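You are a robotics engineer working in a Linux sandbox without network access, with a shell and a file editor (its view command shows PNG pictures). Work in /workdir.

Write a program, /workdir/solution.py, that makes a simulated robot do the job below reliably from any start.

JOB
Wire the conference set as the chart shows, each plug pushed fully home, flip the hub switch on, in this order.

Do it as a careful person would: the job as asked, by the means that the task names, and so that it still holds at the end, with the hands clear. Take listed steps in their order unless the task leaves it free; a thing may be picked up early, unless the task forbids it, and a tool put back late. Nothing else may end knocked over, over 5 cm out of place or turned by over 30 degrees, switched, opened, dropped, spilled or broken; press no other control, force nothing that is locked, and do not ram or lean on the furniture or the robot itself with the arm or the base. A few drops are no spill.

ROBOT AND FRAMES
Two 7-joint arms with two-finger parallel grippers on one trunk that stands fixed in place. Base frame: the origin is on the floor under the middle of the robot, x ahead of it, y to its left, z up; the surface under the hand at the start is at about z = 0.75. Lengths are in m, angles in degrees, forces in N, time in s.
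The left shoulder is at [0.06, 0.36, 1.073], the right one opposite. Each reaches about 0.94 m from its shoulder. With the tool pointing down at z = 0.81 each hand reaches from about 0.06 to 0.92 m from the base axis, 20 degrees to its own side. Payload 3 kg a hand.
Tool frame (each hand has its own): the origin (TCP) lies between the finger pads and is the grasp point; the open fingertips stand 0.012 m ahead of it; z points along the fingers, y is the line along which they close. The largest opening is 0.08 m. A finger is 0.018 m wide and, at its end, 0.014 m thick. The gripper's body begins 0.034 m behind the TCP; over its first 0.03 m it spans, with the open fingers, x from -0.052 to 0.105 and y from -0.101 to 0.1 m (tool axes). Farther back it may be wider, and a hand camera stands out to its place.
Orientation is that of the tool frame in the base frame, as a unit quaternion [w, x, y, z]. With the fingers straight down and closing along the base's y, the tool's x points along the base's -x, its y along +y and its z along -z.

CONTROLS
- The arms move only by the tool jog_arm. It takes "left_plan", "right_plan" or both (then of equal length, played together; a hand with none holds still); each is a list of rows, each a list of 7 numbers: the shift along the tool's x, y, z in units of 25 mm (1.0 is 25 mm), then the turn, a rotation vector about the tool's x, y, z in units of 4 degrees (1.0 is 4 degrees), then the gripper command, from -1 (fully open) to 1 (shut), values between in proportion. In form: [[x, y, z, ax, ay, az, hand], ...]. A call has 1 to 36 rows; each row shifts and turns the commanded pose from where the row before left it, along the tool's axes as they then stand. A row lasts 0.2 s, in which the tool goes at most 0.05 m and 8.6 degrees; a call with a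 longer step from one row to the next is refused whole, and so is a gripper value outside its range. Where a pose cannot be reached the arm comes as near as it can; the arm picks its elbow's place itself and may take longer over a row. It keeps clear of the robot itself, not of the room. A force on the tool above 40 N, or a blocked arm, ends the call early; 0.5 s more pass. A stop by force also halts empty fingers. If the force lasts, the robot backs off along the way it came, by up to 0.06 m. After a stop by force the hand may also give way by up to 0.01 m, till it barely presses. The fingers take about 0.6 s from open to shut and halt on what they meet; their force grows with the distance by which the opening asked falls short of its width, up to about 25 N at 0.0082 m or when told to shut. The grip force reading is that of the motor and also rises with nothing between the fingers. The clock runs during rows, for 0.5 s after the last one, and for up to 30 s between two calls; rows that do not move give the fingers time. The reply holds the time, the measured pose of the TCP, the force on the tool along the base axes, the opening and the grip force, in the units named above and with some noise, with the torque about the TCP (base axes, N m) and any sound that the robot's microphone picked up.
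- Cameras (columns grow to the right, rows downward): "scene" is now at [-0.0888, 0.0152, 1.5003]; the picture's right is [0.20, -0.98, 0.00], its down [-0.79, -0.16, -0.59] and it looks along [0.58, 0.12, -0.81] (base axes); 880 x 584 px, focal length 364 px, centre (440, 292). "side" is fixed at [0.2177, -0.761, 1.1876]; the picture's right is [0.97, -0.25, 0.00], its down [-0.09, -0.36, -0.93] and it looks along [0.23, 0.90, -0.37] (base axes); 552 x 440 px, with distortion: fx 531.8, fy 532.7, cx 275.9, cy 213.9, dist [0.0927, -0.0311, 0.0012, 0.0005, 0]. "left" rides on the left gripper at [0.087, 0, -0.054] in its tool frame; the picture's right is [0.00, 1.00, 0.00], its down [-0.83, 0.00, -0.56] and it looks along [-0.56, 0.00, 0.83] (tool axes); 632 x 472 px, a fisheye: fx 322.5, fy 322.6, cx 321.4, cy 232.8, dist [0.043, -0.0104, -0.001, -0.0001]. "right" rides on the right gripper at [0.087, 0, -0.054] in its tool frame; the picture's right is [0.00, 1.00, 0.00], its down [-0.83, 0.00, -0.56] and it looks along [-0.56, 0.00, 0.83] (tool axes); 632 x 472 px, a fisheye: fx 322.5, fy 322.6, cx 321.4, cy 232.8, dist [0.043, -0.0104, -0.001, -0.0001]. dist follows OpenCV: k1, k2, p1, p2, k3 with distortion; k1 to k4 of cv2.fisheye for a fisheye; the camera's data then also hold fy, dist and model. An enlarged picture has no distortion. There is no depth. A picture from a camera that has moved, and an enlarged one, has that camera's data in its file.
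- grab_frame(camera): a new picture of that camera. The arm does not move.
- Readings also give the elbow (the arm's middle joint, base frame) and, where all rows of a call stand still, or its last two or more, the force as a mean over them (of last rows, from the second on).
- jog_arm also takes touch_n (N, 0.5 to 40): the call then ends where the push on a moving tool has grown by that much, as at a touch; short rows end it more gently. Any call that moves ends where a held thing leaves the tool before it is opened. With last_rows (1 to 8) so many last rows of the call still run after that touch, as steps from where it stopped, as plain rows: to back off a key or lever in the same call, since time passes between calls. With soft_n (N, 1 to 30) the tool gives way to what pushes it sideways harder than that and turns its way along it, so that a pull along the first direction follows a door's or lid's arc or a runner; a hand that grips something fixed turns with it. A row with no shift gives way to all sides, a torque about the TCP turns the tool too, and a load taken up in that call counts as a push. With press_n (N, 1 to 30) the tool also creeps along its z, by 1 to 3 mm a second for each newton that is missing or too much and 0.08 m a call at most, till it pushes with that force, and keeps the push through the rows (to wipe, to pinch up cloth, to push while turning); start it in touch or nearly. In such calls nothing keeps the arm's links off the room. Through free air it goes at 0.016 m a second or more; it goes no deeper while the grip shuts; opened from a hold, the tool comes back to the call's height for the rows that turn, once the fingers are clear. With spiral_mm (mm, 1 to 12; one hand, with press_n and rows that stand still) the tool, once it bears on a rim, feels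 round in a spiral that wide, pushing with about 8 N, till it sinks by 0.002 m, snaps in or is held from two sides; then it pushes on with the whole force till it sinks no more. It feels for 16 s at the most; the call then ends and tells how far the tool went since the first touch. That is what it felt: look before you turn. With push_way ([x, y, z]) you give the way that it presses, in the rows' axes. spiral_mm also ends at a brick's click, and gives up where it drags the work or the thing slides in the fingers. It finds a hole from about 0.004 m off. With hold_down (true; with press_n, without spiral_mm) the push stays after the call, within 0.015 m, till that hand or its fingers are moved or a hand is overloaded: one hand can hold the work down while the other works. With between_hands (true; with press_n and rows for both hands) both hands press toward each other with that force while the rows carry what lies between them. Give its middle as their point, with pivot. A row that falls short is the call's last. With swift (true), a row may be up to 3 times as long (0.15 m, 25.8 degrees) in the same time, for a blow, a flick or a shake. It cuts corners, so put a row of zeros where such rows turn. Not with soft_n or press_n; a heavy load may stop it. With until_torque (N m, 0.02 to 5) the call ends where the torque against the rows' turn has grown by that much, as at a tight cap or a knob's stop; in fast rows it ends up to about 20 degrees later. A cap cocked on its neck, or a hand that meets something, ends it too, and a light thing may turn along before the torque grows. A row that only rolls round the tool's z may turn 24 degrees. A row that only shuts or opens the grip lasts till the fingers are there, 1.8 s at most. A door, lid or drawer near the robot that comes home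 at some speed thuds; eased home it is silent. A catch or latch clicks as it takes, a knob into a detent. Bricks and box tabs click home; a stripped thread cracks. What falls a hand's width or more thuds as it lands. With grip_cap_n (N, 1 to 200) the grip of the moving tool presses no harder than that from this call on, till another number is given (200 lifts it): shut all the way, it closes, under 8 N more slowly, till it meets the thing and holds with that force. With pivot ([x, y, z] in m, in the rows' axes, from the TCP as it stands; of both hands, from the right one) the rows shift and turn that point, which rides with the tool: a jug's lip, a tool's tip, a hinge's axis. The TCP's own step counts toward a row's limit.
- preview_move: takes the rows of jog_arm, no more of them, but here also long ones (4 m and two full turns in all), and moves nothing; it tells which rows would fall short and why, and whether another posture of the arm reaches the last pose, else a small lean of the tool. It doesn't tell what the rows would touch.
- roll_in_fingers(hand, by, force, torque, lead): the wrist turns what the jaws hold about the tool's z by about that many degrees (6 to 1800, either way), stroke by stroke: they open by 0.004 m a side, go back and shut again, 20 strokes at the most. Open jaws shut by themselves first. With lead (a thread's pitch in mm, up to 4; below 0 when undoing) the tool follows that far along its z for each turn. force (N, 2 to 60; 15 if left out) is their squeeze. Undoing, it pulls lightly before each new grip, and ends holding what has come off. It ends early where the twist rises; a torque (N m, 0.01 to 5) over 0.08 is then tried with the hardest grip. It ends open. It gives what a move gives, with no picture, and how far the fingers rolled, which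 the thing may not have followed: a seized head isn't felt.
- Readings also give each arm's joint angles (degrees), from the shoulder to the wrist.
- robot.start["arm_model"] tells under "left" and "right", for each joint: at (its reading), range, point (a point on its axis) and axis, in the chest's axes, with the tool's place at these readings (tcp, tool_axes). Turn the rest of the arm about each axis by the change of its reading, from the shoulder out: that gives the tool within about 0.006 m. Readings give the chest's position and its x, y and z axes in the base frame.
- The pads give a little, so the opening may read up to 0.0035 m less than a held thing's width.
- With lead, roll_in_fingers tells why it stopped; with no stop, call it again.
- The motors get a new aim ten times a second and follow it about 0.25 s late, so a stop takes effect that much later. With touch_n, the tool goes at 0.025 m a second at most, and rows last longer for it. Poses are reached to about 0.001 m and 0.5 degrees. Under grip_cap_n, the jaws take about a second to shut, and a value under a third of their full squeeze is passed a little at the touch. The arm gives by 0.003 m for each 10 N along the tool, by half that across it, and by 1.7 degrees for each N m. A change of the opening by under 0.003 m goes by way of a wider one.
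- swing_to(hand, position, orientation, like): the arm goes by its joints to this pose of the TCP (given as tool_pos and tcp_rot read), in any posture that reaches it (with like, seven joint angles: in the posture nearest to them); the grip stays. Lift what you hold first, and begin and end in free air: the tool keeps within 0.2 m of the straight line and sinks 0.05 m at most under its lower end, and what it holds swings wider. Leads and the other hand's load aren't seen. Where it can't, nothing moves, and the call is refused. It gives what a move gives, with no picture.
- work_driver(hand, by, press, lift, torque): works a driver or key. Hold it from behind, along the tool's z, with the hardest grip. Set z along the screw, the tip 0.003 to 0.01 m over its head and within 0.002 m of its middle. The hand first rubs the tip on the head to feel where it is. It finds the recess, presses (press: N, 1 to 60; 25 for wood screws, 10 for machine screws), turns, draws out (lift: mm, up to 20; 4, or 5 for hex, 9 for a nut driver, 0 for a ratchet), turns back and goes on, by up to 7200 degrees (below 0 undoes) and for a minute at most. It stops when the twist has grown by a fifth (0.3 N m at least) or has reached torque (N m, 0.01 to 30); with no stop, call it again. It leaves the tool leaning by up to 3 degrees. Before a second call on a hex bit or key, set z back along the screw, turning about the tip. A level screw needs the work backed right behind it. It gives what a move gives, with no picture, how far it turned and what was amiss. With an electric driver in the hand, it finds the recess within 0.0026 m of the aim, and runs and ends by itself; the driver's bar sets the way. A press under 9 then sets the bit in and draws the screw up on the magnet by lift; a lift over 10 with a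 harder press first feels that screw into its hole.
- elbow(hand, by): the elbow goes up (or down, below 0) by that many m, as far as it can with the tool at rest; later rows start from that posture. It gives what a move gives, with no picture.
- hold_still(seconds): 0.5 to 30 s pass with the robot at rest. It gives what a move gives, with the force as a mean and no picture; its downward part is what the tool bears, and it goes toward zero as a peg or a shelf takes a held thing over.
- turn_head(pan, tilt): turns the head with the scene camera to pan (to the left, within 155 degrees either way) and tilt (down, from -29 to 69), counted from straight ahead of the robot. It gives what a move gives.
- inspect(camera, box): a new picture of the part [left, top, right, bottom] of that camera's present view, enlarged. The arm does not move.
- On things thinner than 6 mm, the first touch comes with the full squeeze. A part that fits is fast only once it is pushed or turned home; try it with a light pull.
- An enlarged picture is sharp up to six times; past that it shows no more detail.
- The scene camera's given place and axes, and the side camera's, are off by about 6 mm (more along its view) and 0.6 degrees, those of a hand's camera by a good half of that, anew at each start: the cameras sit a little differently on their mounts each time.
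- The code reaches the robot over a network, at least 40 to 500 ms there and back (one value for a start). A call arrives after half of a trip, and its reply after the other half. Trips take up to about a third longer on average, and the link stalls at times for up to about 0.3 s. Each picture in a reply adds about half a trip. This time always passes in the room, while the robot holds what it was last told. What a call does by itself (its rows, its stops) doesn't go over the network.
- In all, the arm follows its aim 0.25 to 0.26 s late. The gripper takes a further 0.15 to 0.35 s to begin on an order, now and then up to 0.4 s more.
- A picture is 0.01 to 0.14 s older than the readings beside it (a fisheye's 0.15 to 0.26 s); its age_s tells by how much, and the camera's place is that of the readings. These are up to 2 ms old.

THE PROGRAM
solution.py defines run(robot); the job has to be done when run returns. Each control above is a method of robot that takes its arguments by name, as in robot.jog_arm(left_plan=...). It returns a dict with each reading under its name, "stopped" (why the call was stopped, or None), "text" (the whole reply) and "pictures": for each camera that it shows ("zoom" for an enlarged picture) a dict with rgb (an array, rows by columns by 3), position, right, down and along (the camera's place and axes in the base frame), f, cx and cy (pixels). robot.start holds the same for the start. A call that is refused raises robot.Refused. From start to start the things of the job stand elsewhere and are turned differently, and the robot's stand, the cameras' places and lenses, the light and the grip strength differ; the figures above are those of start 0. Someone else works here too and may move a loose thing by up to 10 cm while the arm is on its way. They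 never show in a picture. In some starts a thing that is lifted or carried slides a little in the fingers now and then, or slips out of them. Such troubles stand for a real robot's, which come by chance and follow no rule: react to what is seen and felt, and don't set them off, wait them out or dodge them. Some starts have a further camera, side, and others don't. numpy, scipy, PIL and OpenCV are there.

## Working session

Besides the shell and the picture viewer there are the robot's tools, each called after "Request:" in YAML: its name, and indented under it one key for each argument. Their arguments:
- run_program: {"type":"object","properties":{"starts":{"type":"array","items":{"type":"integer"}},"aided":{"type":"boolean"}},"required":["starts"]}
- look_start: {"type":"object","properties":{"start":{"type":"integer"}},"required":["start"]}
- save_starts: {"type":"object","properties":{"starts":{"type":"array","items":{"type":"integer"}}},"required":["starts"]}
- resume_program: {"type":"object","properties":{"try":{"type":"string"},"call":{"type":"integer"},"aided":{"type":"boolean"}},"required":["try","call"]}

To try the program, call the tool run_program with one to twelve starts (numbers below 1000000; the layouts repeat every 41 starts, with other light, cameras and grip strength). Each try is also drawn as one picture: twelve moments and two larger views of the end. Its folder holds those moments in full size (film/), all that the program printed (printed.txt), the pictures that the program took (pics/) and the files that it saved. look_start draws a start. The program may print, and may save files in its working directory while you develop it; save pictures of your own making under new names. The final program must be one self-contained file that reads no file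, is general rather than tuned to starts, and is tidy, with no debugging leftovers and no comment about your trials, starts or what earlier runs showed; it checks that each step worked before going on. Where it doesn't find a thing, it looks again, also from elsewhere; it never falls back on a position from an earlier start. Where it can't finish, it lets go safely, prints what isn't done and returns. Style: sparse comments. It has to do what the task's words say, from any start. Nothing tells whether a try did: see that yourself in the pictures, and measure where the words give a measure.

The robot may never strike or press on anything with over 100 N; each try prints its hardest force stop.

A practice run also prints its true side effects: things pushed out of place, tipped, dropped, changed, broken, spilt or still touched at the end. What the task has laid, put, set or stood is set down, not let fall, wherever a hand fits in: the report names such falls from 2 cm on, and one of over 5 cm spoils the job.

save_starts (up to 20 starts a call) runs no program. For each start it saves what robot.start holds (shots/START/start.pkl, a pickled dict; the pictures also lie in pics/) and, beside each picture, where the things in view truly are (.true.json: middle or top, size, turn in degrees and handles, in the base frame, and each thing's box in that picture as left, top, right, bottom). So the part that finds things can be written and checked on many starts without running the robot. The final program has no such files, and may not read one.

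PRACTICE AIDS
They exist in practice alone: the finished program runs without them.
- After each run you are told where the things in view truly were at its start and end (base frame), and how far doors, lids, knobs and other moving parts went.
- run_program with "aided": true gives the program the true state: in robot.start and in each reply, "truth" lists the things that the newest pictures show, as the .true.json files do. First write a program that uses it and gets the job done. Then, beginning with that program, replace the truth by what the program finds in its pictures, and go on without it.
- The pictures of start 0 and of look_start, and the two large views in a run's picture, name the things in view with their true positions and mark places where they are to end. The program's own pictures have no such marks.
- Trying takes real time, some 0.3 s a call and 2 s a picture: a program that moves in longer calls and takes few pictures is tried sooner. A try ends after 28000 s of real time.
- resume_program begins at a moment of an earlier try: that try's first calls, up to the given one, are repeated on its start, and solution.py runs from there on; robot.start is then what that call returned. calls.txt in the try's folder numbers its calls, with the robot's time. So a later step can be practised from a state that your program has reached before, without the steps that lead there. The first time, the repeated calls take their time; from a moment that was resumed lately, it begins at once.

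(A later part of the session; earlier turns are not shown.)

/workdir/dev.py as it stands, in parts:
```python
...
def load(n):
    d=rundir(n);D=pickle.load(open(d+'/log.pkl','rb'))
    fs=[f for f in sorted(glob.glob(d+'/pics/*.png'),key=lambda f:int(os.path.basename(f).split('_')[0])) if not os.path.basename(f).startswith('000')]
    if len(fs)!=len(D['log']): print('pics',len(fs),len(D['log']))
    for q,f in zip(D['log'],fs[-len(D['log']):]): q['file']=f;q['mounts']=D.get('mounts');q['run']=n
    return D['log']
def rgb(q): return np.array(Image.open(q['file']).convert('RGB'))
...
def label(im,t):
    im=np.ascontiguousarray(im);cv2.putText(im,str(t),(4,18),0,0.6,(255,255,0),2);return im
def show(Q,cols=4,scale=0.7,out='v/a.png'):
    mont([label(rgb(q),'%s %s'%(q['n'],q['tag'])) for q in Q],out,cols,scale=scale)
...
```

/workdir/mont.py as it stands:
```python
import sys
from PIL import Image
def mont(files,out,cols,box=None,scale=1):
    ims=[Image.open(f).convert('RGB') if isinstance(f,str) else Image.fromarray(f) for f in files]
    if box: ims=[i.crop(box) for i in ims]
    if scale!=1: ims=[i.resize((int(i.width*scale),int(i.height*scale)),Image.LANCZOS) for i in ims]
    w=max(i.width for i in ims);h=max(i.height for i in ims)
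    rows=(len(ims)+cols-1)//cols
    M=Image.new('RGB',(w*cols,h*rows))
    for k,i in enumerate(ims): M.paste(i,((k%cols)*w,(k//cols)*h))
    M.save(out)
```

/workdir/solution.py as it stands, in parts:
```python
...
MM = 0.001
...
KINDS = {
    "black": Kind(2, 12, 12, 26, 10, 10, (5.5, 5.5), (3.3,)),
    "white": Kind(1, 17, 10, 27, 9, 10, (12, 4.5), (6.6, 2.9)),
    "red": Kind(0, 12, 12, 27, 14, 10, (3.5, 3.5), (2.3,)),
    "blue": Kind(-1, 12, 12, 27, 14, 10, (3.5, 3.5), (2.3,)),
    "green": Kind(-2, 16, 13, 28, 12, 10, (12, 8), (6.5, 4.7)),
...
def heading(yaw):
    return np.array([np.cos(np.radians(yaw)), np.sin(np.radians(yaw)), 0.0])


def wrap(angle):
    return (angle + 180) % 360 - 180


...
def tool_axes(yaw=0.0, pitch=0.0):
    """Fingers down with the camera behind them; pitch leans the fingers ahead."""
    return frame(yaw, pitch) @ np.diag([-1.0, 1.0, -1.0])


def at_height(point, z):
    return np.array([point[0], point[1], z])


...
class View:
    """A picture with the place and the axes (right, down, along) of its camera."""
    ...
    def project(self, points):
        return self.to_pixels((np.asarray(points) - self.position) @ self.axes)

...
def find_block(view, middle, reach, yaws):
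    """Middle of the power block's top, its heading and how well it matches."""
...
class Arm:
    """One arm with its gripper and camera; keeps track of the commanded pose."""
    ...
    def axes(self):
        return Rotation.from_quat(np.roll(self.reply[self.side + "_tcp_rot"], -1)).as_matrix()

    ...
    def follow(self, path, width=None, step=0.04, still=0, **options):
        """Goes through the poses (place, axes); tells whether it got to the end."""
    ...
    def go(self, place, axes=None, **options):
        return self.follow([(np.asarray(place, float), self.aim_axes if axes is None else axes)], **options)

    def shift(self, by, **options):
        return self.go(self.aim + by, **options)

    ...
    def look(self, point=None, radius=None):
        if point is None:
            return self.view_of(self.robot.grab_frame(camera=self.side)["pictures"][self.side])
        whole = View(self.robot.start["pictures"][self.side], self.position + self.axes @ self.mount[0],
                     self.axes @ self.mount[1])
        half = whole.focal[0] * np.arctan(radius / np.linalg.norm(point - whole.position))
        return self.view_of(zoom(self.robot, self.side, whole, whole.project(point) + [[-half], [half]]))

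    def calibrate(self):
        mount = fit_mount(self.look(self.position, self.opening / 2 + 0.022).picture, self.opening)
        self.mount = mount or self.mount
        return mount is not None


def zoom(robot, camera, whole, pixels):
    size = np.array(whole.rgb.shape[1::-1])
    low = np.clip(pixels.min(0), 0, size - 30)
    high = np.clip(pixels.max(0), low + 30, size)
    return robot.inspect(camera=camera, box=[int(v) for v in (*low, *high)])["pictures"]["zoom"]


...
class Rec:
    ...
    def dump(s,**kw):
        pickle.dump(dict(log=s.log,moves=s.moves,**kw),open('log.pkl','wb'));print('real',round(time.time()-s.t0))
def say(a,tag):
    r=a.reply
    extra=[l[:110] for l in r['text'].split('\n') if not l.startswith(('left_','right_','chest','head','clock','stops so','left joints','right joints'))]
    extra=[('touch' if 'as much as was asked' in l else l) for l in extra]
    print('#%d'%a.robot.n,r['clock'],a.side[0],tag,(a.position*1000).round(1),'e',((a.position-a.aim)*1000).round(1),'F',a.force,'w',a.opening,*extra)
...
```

View /workdir/v/a.png

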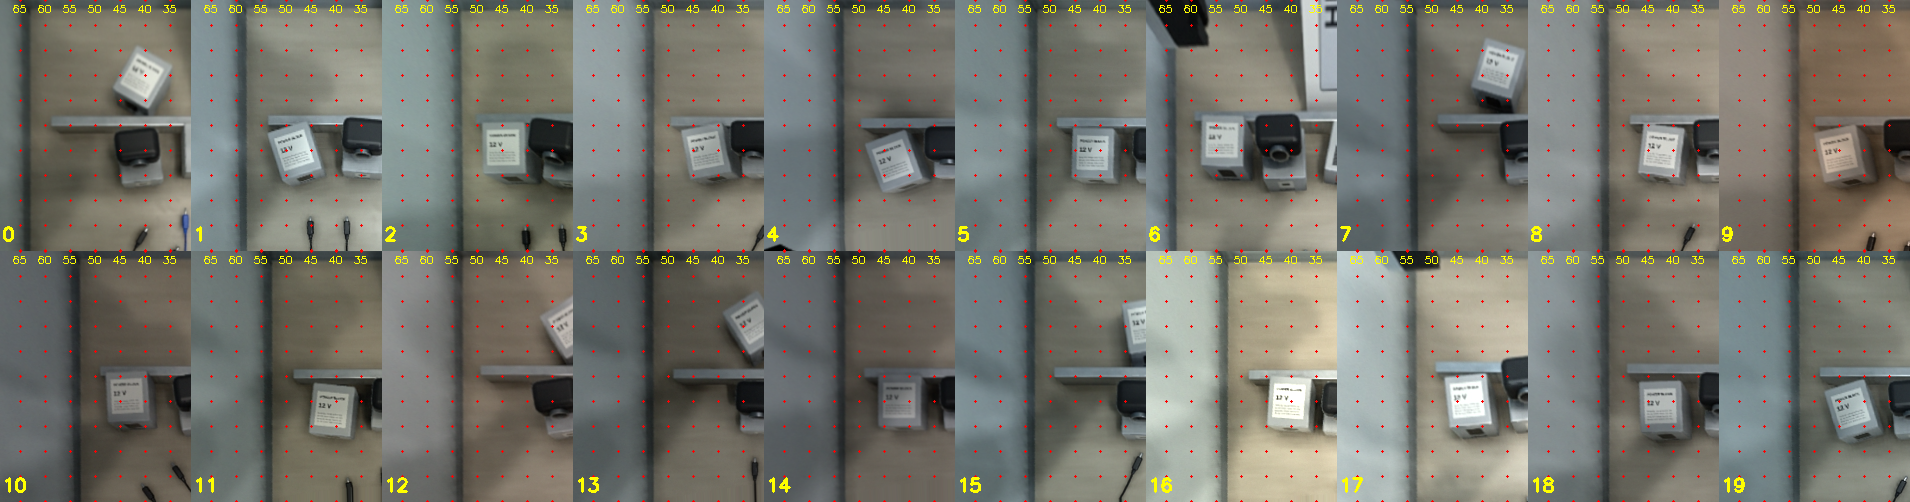

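```bash
cd /workdir && cat > src/e5.py <<'E'
def run(robot):
    robot=Rec(robot)
    A={h:Arm(robot,h) for h in ('left','right')}
    try: main(robot,A)
    finally: robot.dump(mounts={h:a.mount for h,a in A.items()})
def park(a):
    a.follow([(at_height(a.aim,max(a.aim[2],0.86)),a.aim_axes),(np.array([0.45,0.35*a.sign,1.2]),tool_axes())],width=0.03,still=1,step=0.048)
def block(robot,a,b,hub):
    def see(b):
        p=at_height(b.point+[-0.03,0,0],0.93);p[1]=hub+0.35
        a.go(p,tool_axes(),width=0.08,still=1);robot.tag='block'
        b=find_block(a.look(b.point,0.11),b.point,0.06,b.yaw+np.arange(-40,41,5));print(b);return b
    a.go([0.55,hub+0.35,1.0]);b=see(b)
    if b.point[1]<hub+0.335:
        R=tool_axes(-90,15);ext=0.038*np.cos(np.radians(b.yaw))+0.044*abs(np.sin(np.radians(b.yaw)))
        p=b.point+[0.004,-ext-0.010,0]
        a.go(b.point+[0,0.03,0.08],R,width=0.0);print(a.joints,a.reply['left_elbow'])
        t=a.reply['clock'];a.reply=robot.elbow(hand='left',by=0.1);say(a,'elbow %.1f'%t);print(a.joints,a.reply['left_elbow'])
        a.go(b.point+[0.004,-0.01,0.022])
        a.follow([(p+[0,0,0.022],R),(p+[0,0,0.002],R)],touch_n=5,step=0.005);say(a,'hook');print(a.joints,a.reply['left_elbow'])
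        robot.tag='scene';robot.grab_frame(camera='scene')
        for i in range(4):
            a.shift([0,(hub+0.31-p[1])/4,0],step=0.005);say(a,'drag')
        print(a.joints,a.reply['left_elbow'])
        a.follow([(a.position+[0,-0.004,0],R),(a.position+[0,0,0.07],R)]);b=see(b._replace(point=b.point+[0,0.04,0]))
def main(robot,A):
    robot.turn_head(pan=3,tilt=52)
    for a in A.values():
        park(a);robot.tag='cal';a.calibrate()
    robot.tag='whole';whole=View(robot.grab_frame(camera='scene')['pictures']['scene']);T=robot.truth
    hub=[t for t in T if t['name']=='hub switch'][0]['centre'][1]+0.054
    robot.tag='scene';v=View(zoom(robot,'scene',whole,whole.project(np.array([[x,y+hub,0.76] for x in (0.33,0.68) for y in (-0.47,0.47)]))))
    for a in A.values():
        robot.tag='survey';a.look(np.array([0.48,hub+0.2*a.sign,0.756]),0.27)
    for c in ['black','white','green']:
        k=KINDS[c]
        P=sorted([t for t in T if t['name']==c+' plug'],key=lambda t:-t['centre'][1])
        for t in {'black':P[:1],'white':P,'green':P[1:]}[c]:
            p=np.array(t['centre']);yaw=wrap(t['yaw']+90)
            if abs(yaw)>90: yaw=wrap(yaw+180)
            a=A['left' if c!='green' else 'right']
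            pitch={'black':0,'white':8,'green':16}[c]
            if c=='green': park(A['left'])
            g=at_height(p-0.005*heading(yaw),0.764);R=tool_axes(yaw,pitch)
            a.go(g+[0,0,0.08]-0.015*heading(yaw),tool_axes(yaw,0),width=(k.width+7)*MM,still=1,step=0.048);robot.tag='hover '+c;a.look(p,0.075)
            if a.reply['stopped'] or 'leant' in a.reply['text']: say(a,c)
            if c=='green':
                a.go(g+[0,0,0.02],R,still=1);say(a,c);print(a.joints,np.degrees(Rotation.from_matrix(a.axes.T@R).as_rotvec()).round(1))
    b=find_block(whole,np.array([0.72,0.38,0.806]),0.17,np.arange(-60,61,5))
    if b.point[0]>0.7: block(robot,A['left'],b,hub)
E
cat src/{10_base,20_mount,30_socket,35_block,50_arm,rec,e5}.py > solution.py
```

```text
(no output)
```

Request:
run_program:
  starts: [41,43,46,50,52,54,56,58]
  aided: true

```text
start 41: the program ran to its end; ended at 49 s after 34 calls; force stops 0; side effects: none; picture: runs/009_start41/film.png
truly, at the start (base frame, m): black lead middle [0.341, 0.447, 0.752]; black plug middle [0.475, 0.407, 0.756], turned -121.0 degrees; black plug middle [0.438, 0.345, 0.756], turned -121.0 degrees; white lead middle [0.318, 0.041, 0.752]; white plug middle [0.44, 0.12, 0.755], turned -71.0 degrees; white plug middle [0.458, 0.026, 0.755], turned -82.0 degrees; red lead middle [0.39, 0.137, 0.753]; red plug middle [0.529, 0.139, 0.756], turned -99.0 degrees; red plug middle [0.517, 0.068, 0.756], turned -103.0 degrees; blue lead middle [0.372, 0.284, 0.752]; blue plug middle [0.509, 0.321, 0.756], turned -90.0 degrees; blue plug middle [0.509, 0.248, 0.756], turned -90.0 degrees; green lead middle [0.328, -0.248, 0.752]; green plug middle [0.436, -0.156, 0.756], turned -64.0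 degrees; green plug middle [0.467, -0.221, 0.756], turned -64.0 degrees; hub switch middle [0.614, 0.053, 0.814], slid to 0.0 (shut 0.0, open 0.012)
truly, at the end (base frame, m): black lead middle [0.341, 0.447, 0.752]; black plug middle [0.475, 0.407, 0.756], turned -121.0 degrees; black plug middle [0.438, 0.345, 0.756], turned -121.0 degrees; white lead middle [0.318, 0.041, 0.752]; white plug middle [0.44, 0.12, 0.755], turned -71.0 degrees; white plug middle [0.458, 0.026, 0.755], turned -82.0 degrees; red lead middle [0.39, 0.137, 0.753]; red plug middle [0.529, 0.139, 0.756], turned -99.0 degrees; red plug middle [0.517, 0.068, 0.756], turned -103.0 degrees; blue lead middle [0.372, 0.284, 0.752]; blue plug middle [0.509, 0.321, 0.756], turned -90.0 degrees; blue plug middle [0.509, 0.248, 0.756], turned -90.0 degrees; green lead middle [0.328, -0.248, 0.752]; green plug middle [0.436, -0.156, 0.756], turned -64.0 degrees; green plug middle [0.467, -0.221, 0.756], turned -64.0 degrees; hub switch middle [0.614, 0.053, 0.814], slid to 0.0 (shut 0.0, open 0.012)
truly, parts that move: hub switch slides from 0 (shut) to 12 (open) mm: 0 at the start, 0 to 0 on the way, 0 at the end
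#19 23.1 r green [ 463.3 -222.8  784.5] e [0.8 0.4 0.5] F [-0.5  0.5  0.1] w 0.0233
[  7.7  20.8  11.7 157.2   8.5 -13.7 -16.4] [-0.1  0.  -0.1]
Socket(point=array([0.7606, 0.4024, 0.806 ]), yaw=np.float64(-30.0), score=0.8681356906890869)
[ -10.    40.8    1.4   86.2   16.8   56.4 -109.1] [0.3221, 0.4075, 1.2578]
#24 32.6 l elbow 31.7 [761.1 431.9 886.4] e [ 0.5 -0.5  0.4] F [ 0.3  0.6 -0.6] w 0.0004 left hand out of reach, approached as far as the arm can: row 1
[ -10.    40.7    1.3   86.3   16.9   56.4 -109. ] [0.3248, 0.4064, 1.2594]
#26 37.7 l hook [765.3 336.7 807.7] e [ 0.7 -0.8 -0.3] F [-0.7  0.   0.4] w 0.0004
[  -4.    47.8    3.9   87.    16.7   46.9 -103. ] [0.3482, 0.3726, 1.2223]
#28 39.4 l drag [765.2 355.  809.1] e [ 0.6 -2.3  1.1] F [ 1.6 -4.5  2.3] w 0.0004
#29 40.9 l drag [765.2 372.8 809.5] e [ 0.6 -4.4  1.5] F [ 1.  -3.8  2.2] w 0.0004
#30 42.3 l drag [765.  393.9 808.9] e [ 0.4 -3.2  0.9] F [ 1.9 -3.5  2.6] w 0.0004
#31 43.8 l drag [765.6 413.6 809.8] e [ 1.  -3.4  1.8] F [ 2.4 -3.2  2.4] w 0.0004
[ -10.    48.6    3.5   84.8   16.2   49.8 -108.7] [0.3481, 0.405, 1.2186]
Socket(point=array([0.7551, 0.4599, 0.806 ]), yaw=np.float64(-6.0), score=0.8320003747940063)
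real 74

start 43: the program ran to its end; ended at 30 s after 19 calls; force stops 0; side effects: none; picture: runs/009_start43/film.png
truly, at the start (base frame, m): black lead middle [0.344, 0.358, 0.752]; black plug middle [0.477, 0.4, 0.756], turned -88.0 degrees; black plug middle [0.48, 0.328, 0.756], turned -88.0 degrees; white lead middle [0.358, -0.125, 0.752]; white plug middle [0.495, -0.096, 0.755], turned -93.0 degrees; white plug middle [0.491, -0.168, 0.755], turned -93.0 degrees; red lead middle [0.36, 0.027, 0.753]; red plug middle [0.496, 0.067, 0.756], turned -88.0 degrees; red plug middle [0.498, -0.005, 0.756], turned -89.0 degrees; blue lead middle [0.333, 0.114, 0.753]; blue plug middle [0.448, 0.198, 0.756], turned -68.0 degrees; blue plug middle [0.473, 0.13, 0.756], turned -68.0 degrees; green lead middle [0.302, -0.367, 0.752]; green plug middle [0.405, -0.27, 0.756], turned -62.0 degrees; green plug middle [0.44, -0.334, 0.756], turned -62.0 degrees; hub switch middle [0.611, -0.038, 0.814], slid to 0.0 (shut 0.0, open 0.012)
truly, at the end (base frame, m): black lead middle [0.344, 0.358, 0.752]; black plug middle [0.477, 0.4, 0.756], turned -88.0 degrees; black plug middle [0.48, 0.328, 0.756], turned -88.0 degrees; white lead middle [0.358, -0.125, 0.752]; white plug middle [0.495, -0.096, 0.755], turned -93.0 degrees; white plug middle [0.491, -0.168, 0.755], turned -93.0 degrees; red lead middle [0.36, 0.027, 0.753]; red plug middle [0.496, 0.067, 0.756], turned -88.0 degrees; red plug middle [0.498, -0.005, 0.756], turned -89.0 degrees; blue lead middle [0.333, 0.114, 0.753]; blue plug middle [0.448, 0.198, 0.756], turned -68.0 degrees; blue plug middle [0.473, 0.13, 0.756], turned -68.0 degrees; green lead middle [0.302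, -0.367, 0.752]; green plug middle [0.405, -0.27, 0.756], turned -62.0 degrees; green plug middle [0.44, -0.334, 0.756], turned -62.0 degrees; hub switch middle [0.611, -0.038, 0.814], slid to 0.0 (shut 0.0, open 0.012)
truly, parts that move: hub switch slides from 0 (shut) to 12 (open) mm: 0 at the start, 0 to 0 on the way, 0 at the end
#19 30.0 r green [ 436.3 -337.   783.8] e [ 0.7 -0.7 -0.2] F [-0.3  0.   0.7] w 0.0224
[-45.4  28.6  54.6 159.2  54.6 -20.1 -80.6] [-0.  -0.1  0.2]
real 48

start 46: the program ran to its end; ended at 23 s after 19 calls; force stops 0; side effects: none; picture: runs/009_start46/film.png
truly, at the start (base frame, m): black lead middle [0.3, 0.285, 0.752]; black plug middle [0.417, 0.363, 0.756], turned -71.0 degrees; black plug middle [0.44, 0.295, 0.756], turned -71.0 degrees; white lead middle [0.321, -0.116, 0.752]; white plug middle [0.456, -0.077, 0.755], turned -89.0 degrees; white plug middle [0.457, -0.149, 0.755], turned -89.0 degrees; red lead middle [0.385, 0.01, 0.752]; red plug middle [0.524, 0.036, 0.756], turned -94.0 degrees; red plug middle [0.519, -0.036, 0.756], turned -90.0 degrees; blue lead middle [0.346, 0.029, 0.754]; blue plug middle [0.437, 0.138, 0.756], turned -58.0 degrees; blue plug middle [0.478, 0.078, 0.756], turned -60.0 degrees; green lead middle [0.383, -0.362, 0.752]; green plug middle [0.48, -0.259, 0.756], turned -58.0 degrees; green plug middle [0.518, -0.319, 0.756], turned -58.0 degrees; hub switch middle [0.617, -0.048, 0.814], slid to 0.0 (shut 0.0, open 0.012)
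truly, at the end (base frame, m): black lead middle [0.3, 0.285, 0.752]; black plug middle [0.417, 0.363, 0.756], turned -71.0 degrees; black plug middle [0.44, 0.295, 0.756], turned -71.0 degrees; white lead middle [0.321, -0.116, 0.752]; white plug middle [0.456, -0.077, 0.755], turned -89.0 degrees; white plug middle [0.457, -0.149, 0.755], turned -89.0 degrees; red lead middle [0.385, 0.01, 0.752]; red plug middle [0.524, 0.036, 0.756], turned -94.0 degrees; red plug middle [0.519, -0.036, 0.756], turned -90.0 degrees; blue lead middle [0.346, 0.029, 0.754]; blue plug middle [0.437, 0.138, 0.756], turned -58.0 degrees; blue plug middle [0.478, 0.078, 0.756], turned -60.0 degrees; green lead middle [0.383, -0.362, 0.752]; green plug middle [0.48, -0.259, 0.756], turned -58.0 degrees; green plug middle [0.518, -0.319, 0.756], turned -58.0 degrees; hub switch middle [0.617, -0.048, 0.814], slid to 0.0 (shut 0.0, open 0.012)
truly, parts that move: hub switch slides from 0 (shut) to 12 (open) mm: 0 at the start, 0 to 0 on the way, 0 at the end
#19 22.8 r green [ 512.4 -323.1  783.1] e [-1.4 -1.5 -0.9] F [-0.3 -0.1 -0.2] w 0.0227
[-20.8  24.2  27.5 150.2  29.1  -6.9 -57.9] [-0.  -0.1 -0.1]
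real 36

start 50: the program ran to its end; ended at 27 s after 19 calls; force stops 0; side effects: none; picture: runs/009_start50/film.png
truly, at the start (base frame, m): black lead middle [0.326, 0.382, 0.752]; black plug middle [0.466, 0.383, 0.756], turned -104.0 degrees; black plug middle [0.448, 0.313, 0.756], turned -104.0 degrees; white lead middle [0.275, -0.092, 0.752]; white plug middle [0.384, -0.013, 0.755], turned -67.0 degrees; white plug middle [0.419, -0.076, 0.755], turned -70.0 degrees; red lead middle [0.341, -0.025, 0.754]; red plug middle [0.456, 0.023, 0.756], turned -87.0 degrees; red plug middle [0.497, -0.041, 0.756], turned -83.0 degrees; blue lead middle [0.383, 0.075, 0.752]; blue plug middle [0.502, 0.152, 0.756], turned -71.0 degrees; blue plug middle [0.524, 0.084, 0.756], turned -72.0 degrees; green lead middle [0.362, -0.305, 0.752]; green plug middle [0.503, -0.303, 0.756], turned -104.0 degrees; green plug middle [0.486, -0.373, 0.756], turned -104.0 degrees; hub switch middle [0.629, -0.041, 0.814], slid to 0.0 (shut 0.0, open 0.012)
truly, at the end (base frame, m): black lead middle [0.326, 0.382, 0.752]; black plug middle [0.466, 0.383, 0.756], turned -104.0 degrees; black plug middle [0.448, 0.313, 0.756], turned -104.0 degrees; white lead middle [0.275, -0.092, 0.752]; white plug middle [0.384, -0.013, 0.755], turned -67.0 degrees; white plug middle [0.419, -0.076, 0.755], turned -70.0 degrees; red lead middle [0.341, -0.025, 0.754]; red plug middle [0.456, 0.023, 0.756], turned -87.0 degrees; red plug middle [0.497, -0.041, 0.756], turned -83.0 degrees; blue lead middle [0.383, 0.075, 0.752]; blue plug middle [0.502, 0.152, 0.756], turned -71.0 degrees; blue plug middle [0.524, 0.084, 0.756], turned -72.0 degrees; green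 lead middle [0.362, -0.305, 0.752]; green plug middle [0.503, -0.303, 0.756], turned -104.0 degrees; green plug middle [0.486, -0.373, 0.756], turned -104.0 degrees; hub switch middle [0.629, -0.041, 0.814], slid to 0.0 (shut 0.0, open 0.012)
truly, parts that move: hub switch slides from 0 (shut) to 12 (open) mm: 0 at the start, 0 to 0 on the way, 0 at the end
#19 26.8 r green [ 480.3 -372.3  783.1] e [-0.8 -0.5 -0.9] F [-0.1 -0.6  0.2] w 0.023
[ 14.   20.9 -14.4 158.1  -4.2 -13.9  19.7] [ 0.1 -0.  -0.2]
real 47

start 52: the program ran to its end; ended at 25 s after 19 calls; force stops 0; side effects: none; picture: runs/009_start52/film.png
truly, at the start (base frame, m): black lead middle [0.353, 0.311, 0.753]; black plug middle [0.476, 0.373, 0.756], turned -77.0 degrees; black plug middle [0.494, 0.305, 0.757], turned -84.0 degrees; white lead middle [0.402, -0.129, 0.752]; white plug middle [0.537, -0.091, 0.755], turned -89.0 degrees; white plug middle [0.538, -0.163, 0.755], turned -89.0 degrees; red lead middle [0.374, 0.003, 0.752]; red plug middle [0.492, 0.082, 0.756], turned -71.0 degrees; red plug middle [0.516, 0.014, 0.756], turned -71.0 degrees; blue lead middle [0.389, 0.271, 0.753]; blue plug middle [0.531, 0.238, 0.756], turned -119.0 degrees; blue plug middle [0.491, 0.177, 0.756], turned -112.0 degrees; green lead middle [0.292, -0.298, 0.752]; green plug middle [0.43, -0.269, 0.756], turned -93.0 degrees; green plug middle [0.427, -0.341, 0.756], turned -93.0 degrees; hub switch middle [0.629, -0.041, 0.814], slid to 0.0 (shut 0.0, open 0.012)
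truly, at the end (base frame, m): black lead middle [0.353, 0.311, 0.753]; black plug middle [0.476, 0.373, 0.756], turned -77.0 degrees; black plug middle [0.494, 0.305, 0.757], turned -84.0 degrees; white lead middle [0.402, -0.129, 0.752]; white plug middle [0.537, -0.091, 0.755], turned -89.0 degrees; white plug middle [0.538, -0.163, 0.755], turned -89.0 degrees; red lead middle [0.374, 0.003, 0.752]; red plug middle [0.492, 0.082, 0.756], turned -71.0 degrees; red plug middle [0.516, 0.014, 0.756], turned -71.0 degrees; blue lead middle [0.389, 0.271, 0.753]; blue plug middle [0.531, 0.238, 0.756], turned -119.0 degrees; blue plug middle [0.491, 0.177, 0.756], turned -112.0 degrees; green lead middle [0.292, -0.298, 0.752]; green plug middle [0.43, -0.269, 0.756], turned -93.0 degrees; green plug middle [0.427, -0.341, 0.756], turned -93.0 degrees; hub switch middle [0.629, -0.041, 0.814], slid to 0.0 (shut 0.0, open 0.012)
truly, parts that move: hub switch slides from 0 (shut) to 12 (open) mm: 0 at the start, 0 to 0 on the way, 0 at the end
#19 24.8 r green [ 421.4 -342.5  783.7] e [-0.6 -1.8 -0.3] F [0.4 0.3 0.2] w 0.0229
[ 21.1  18.6 -20.  167.3 -13.1 -21.1  19. ] [ 0.1 -0.2 -0. ]
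real 47

start 54: the program ran to its end; ended at 51 s after 34 calls; force stops 0; side effects: none; picture: runs/009_start54/film.png
truly, at the start (base frame, m): black lead middle [0.38, 0.292, 0.752]; black plug middle [0.515, 0.326, 0.756], turned -91.0 degrees; black plug middle [0.514, 0.254, 0.756], turned -91.0 degrees; white lead middle [0.307, -0.086, 0.753]; white plug middle [0.439, -0.075, 0.755], turned -101.0 degrees; white plug middle [0.439, -0.151, 0.755], turned -110.0 degrees; red lead middle [0.382, -0.073, 0.753]; red plug middle [0.513, -0.017, 0.756], turned -82.0 degrees; red plug middle [0.522, -0.088, 0.756], turned -86.0 degrees; blue lead middle [0.358, 0.114, 0.752]; blue plug middle [0.47, 0.201, 0.756], turned -67.0 degrees; blue plug middle [0.498, 0.135, 0.756], turned -67.0 degrees; green lead middle [0.364, -0.287, 0.752]; green plug middle [0.504, -0.267, 0.756], turned -97.0 degrees; green plug middle [0.496, -0.339, 0.756], turned -97.0 degrees; hub switch middle [0.626, -0.034, 0.814], slid to 0.0 (shut 0.0, open 0.012)
truly, at the end (base frame, m): black lead middle [0.38, 0.292, 0.752]; black plug middle [0.515, 0.326, 0.756], turned -91.0 degrees; black plug middle [0.514, 0.254, 0.756], turned -91.0 degrees; white lead middle [0.307, -0.086, 0.753]; white plug middle [0.439, -0.075, 0.755], turned -101.0 degrees; white plug middle [0.439, -0.151, 0.755], turned -110.0 degrees; red lead middle [0.382, -0.073, 0.753]; red plug middle [0.513, -0.017, 0.756], turned -82.0 degrees; red plug middle [0.522, -0.088, 0.756], turned -86.0 degrees; blue lead middle [0.358, 0.114, 0.752]; blue plug middle [0.47, 0.201, 0.756], turned -67.0 degrees; blue plug middle [0.498, 0.135, 0.756], turned -67.0 degrees; green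 lead middle [0.364, -0.287, 0.752]; green plug middle [0.504, -0.267, 0.756], turned -97.0 degrees; green plug middle [0.496, -0.339, 0.756], turned -97.0 degrees; hub switch middle [0.626, -0.034, 0.814], slid to 0.0 (shut 0.0, open 0.012)
truly, parts that move: hub switch slides from 0 (shut) to 12 (open) mm: 0 at the start, 0 to 0 on the way, 0 at the end
#19 24.9 r green [ 490.3 -339.7  785.1] e [-0.7 -1.3  1.1] F [0.  0.  0.1] w 0.0225
[ 17.6  21.2 -15.4 156.3 -10.6 -12.8  21.8] [-0.2  0.  -0.2]
Socket(point=array([0.774 , 0.3225, 0.806 ]), yaw=np.float64(32.5), score=0.8734127283096313)
[ -9.7  42.    9.3  85.1  10.8  54.6 -99.3] [0.33, 0.3922, 1.251]
#24 34.4 l elbow 33.4 [774.1 352.1 886.9] e [ 0.1 -0.4  0.9] F [ 0.6  0.6 -0.2] w 0.0 left hand out of reach, approached as far as the arm can: row 1
[ -9.6  42.    9.2  85.2  10.9  54.5 -99.1] [0.33, 0.3922, 1.251]
#26 39.6 l hook [780.  256.2 809.3] e [ 2.  -0.6  1.3] F [0.7 0.8 0.2] w 0.0
[ -1.5  50.9   9.   82.1  11.1  46.8 -93.2] [0.3564, 0.3539, 1.2067]
#28 41.5 l drag [778.7 273.  810.4] e [ 0.7 -2.1  2.4] F [-0.9 -3.1  1.7] w 0.0
#29 43.0 l drag [779.1 291.6 811.2] e [ 1.1 -1.8  3.2] F [ 0.  -3.4  1.5] w 0.0
#30 44.5 l drag [777.9 309.6 811. ] e [-0.1 -2.1  3. ] F [-0.3 -3.9  0.8] w 0.0
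#31 46.0 l drag [778.7 327.  811. ] e [ 0.7 -3.   3. ] F [ 0.  -4.3  2.4] w 0.0
[ -7.2  50.    9.   83.1  11.2  48.1 -98.8] [0.3541, 0.3831, 1.2113]
Socket(point=array([0.7734, 0.3769, 0.806 ]), yaw=np.float64(22.5), score=0.8242337107658386)
real 70

start 56: the program ran to its end; ended at 56 s after 34 calls; force stops 0; side effects: none; picture: runs/009_start56/film.png
truly, at the start (base frame, m): black lead middle [0.389, 0.35, 0.752]; black plug middle [0.527, 0.324, 0.756], turned -115.0 degrees; black plug middle [0.496, 0.259, 0.756], turned -115.0 degrees; white lead middle [0.297, -0.043, 0.752]; white plug middle [0.434, -0.063, 0.756], turned -116.0 degrees; white plug middle [0.408, -0.128, 0.755], turned -112.0 degrees; red lead middle [0.368, -0.002, 0.753]; red plug middle [0.507, 0.018, 0.756], turned -93.0 degrees; red plug middle [0.501, -0.053, 0.756], turned -98.0 degrees; blue lead middle [0.334, 0.089, 0.754]; blue plug middle [0.486, 0.136, 0.756], turned -82.0 degrees; blue plug middle [0.452, 0.067, 0.756], turned -75.0 degrees; green lead middle [0.357, -0.309, 0.752]; green plug middle [0.498, -0.314, 0.756], turned -107.0 degrees; green plug middle [0.477, -0.383, 0.756], turned -107.0 degrees; hub switch middle [0.614, -0.039, 0.814], slid to 0.0 (shut 0.0, open 0.012)
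truly, at the end (base frame, m): black lead middle [0.389, 0.35, 0.752]; black plug middle [0.527, 0.324, 0.756], turned -115.0 degrees; black plug middle [0.496, 0.259, 0.756], turned -115.0 degrees; white lead middle [0.297, -0.043, 0.752]; white plug middle [0.434, -0.063, 0.756], turned -116.0 degrees; white plug middle [0.408, -0.128, 0.755], turned -112.0 degrees; red lead middle [0.368, -0.002, 0.753]; red plug middle [0.507, 0.018, 0.756], turned -93.0 degrees; red plug middle [0.501, -0.053, 0.756], turned -98.0 degrees; blue lead middle [0.334, 0.089, 0.754]; blue plug middle [0.486, 0.136, 0.756], turned -82.0 degrees; blue plug middle [0.452, 0.067, 0.756], turned -75.0 degrees; green lead middle [0.357, -0.309, 0.752]; green plug middle [0.498, -0.314, 0.756], turned -107.0 degrees; green plug middle [0.477, -0.383, 0.756], turned -107.0 degrees; hub switch middle [0.614, -0.039, 0.814], slid to 0.0 (shut 0.0, open 0.012)
truly, parts that move: hub switch slides from 0 (shut) to 12 (open) mm: 0 at the start, 0 to 0 on the way, 0 at the end
#19 28.2 r green [ 474.6 -382.3  783.2] e [ 2.4 -0.8 -0.8] F [-0.2  0.1 -0.2] w 0.0233
[ 17.6  21.3 -20.5 158.7 -11.3 -14.6  27.8] [-0.1  0.1 -0.1]
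Socket(point=array([0.7624, 0.3037, 0.806 ]), yaw=np.float64(9.5), score=0.8267150521278381)
[ -6.7  39.4   7.2  89.4  13.5  52.5 -99.7] [0.3246, 0.3806, 1.2658]
#24 38.2 l elbow 37.1 [761.6 333.6 886.9] e [-0.8 -0.1  0.9] F [-0.1 -0.4 -0.9] w 0.0002 left hand out of reach, approached as far as the arm can: row 1
[ -6.7  39.4   7.2  89.5  13.6  52.4 -99.5] [0.3246, 0.3806, 1.2658]
#26 43.1 l hook [766.6 248.9 808.6] e [ 0.2 -0.1  0.6] F [-0.4  0.2  0.1] w 0.0002
[  0.7  48.6   7.   86.3  14.2  44.8 -94.7] [0.3511, 0.3459, 1.2197]
#28 45.4 l drag [766.1 265.5 809.9] e [-0.3 -2.5  1.9] F [ 0.  -3.8  0.7] w 0.0002
#29 47.1 l drag [766.7 283.3 810.3] e [ 0.3 -3.7  2.3] F [-1.8 -6.2  4.2] w 0.0002
#30 48.8 l drag [766.  300.2 810.9] e [-0.4 -5.8  2.9] F [-0.6 -7.7  5. ] w 0.0002
#31 50.4 l drag [767.3 320.3 811.3] e [ 0.9 -4.7  3.3] F [ 0.5 -5.6  4.2] w 0.0002
[  -5.2   47.8    7.    87.1   14.2   46.3 -100.4] [0.3481, 0.3764, 1.2258]
Socket(point=array([0.7647, 0.3654, 0.806 ]), yaw=np.float64(3.0), score=0.8155316710472107)
real 79

start 58: the program ran to its end; ended at 23 s after 19 calls; force stops 0; side effects: none; picture: runs/009_start58/film.png
truly, at the start (base frame, m): black lead middle [0.295, 0.304, 0.752]; black plug middle [0.418, 0.372, 0.756], turned -76.0 degrees; black plug middle [0.435, 0.302, 0.756], turned -76.0 degrees; white lead middle [0.368, -0.154, 0.752]; white plug middle [0.49, -0.085, 0.755], turned -76.0 degrees; white plug middle [0.507, -0.154, 0.755], turned -78.0 degrees; red lead middle [0.344, 0.042, 0.752]; red plug middle [0.485, 0.05, 0.756], turned -101.0 degrees; red plug middle [0.471, -0.02, 0.756], turned -101.0 degrees; blue lead middle [0.36, 0.202, 0.752]; blue plug middle [0.502, 0.206, 0.756], turned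 -103.0 degrees; blue plug middle [0.485, 0.136, 0.756], turned -104.0 degrees; green lead middle [0.324, -0.25, 0.753]; green plug middle [0.465, -0.232, 0.756], turned -97.0 degrees; green plug middle [0.454, -0.299, 0.756], turned -103.0 degrees; hub switch middle [0.614, -0.039, 0.814], slid to 0.0 (shut 0.0, open 0.012)
truly, at the end (base frame, m): black lead middle [0.295, 0.304, 0.752]; black plug middle [0.418, 0.372, 0.756], turned -76.0 degrees; black plug middle [0.435, 0.302, 0.756], turned -76.0 degrees; white lead middle [0.368, -0.154, 0.752]; white plug middle [0.49, -0.085, 0.755], turned -76.0 degrees; white plug middle [0.507, -0.154, 0.755], turned -78.0 degrees; red lead middle [0.344, 0.042, 0.752]; red plug middle [0.485, 0.05, 0.756], turned -101.0 degrees; red plug middle [0.471, -0.02, 0.756], turned -101.0 degrees; blue lead middle [0.36, 0.202, 0.752]; blue plug middle [0.502, 0.206, 0.756], turned -103.0 degrees; blue plug middle [0.485, 0.136, 0.756], turned -104.0 degrees; green lead middle [0.324, -0.25, 0.753]; green plug middle [0.465, -0.232, 0.756], turned -97.0 degrees; green plug middle [0.454, -0.299, 0.756], turned -103.0 degrees; hub switch middle [0.614, -0.039, 0.814], slid to 0.0 (shut 0.0, open 0.012)
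truly, parts that move: hub switch slides from 0 (shut) to 12 (open) mm: 0 at the start, 0 to 0 on the way, 0 at the end
#19 22.9 r green [ 448.3 -297.6  784.2] e [-0.8  0.3  0.2] F [ 0.3  0.1 -0.2] w 0.0231
[ 47.5  23.6 -41.7 159.9 -36.  -15.8  59.4] [-0.1 -0.1 -0.1]
real 47
```

```bash
cd /workdir
cat > t1.py <<'E'
exec(open('dev.py').read())
Q=[q for d in sorted(glob.glob('runs/009_*')) for q in load(d)]
mont([label(rgb(q)[130:470],q['run'][-2:]) for q in Q if q['tag']=='scene'],'v/a.png',2)
show([q for q in Q if q['tag'] in('hover white','hover black')],cols=6,scale=0.5,out='v/b.png')
E
python3 t1.py
```

```text
(no output)
```

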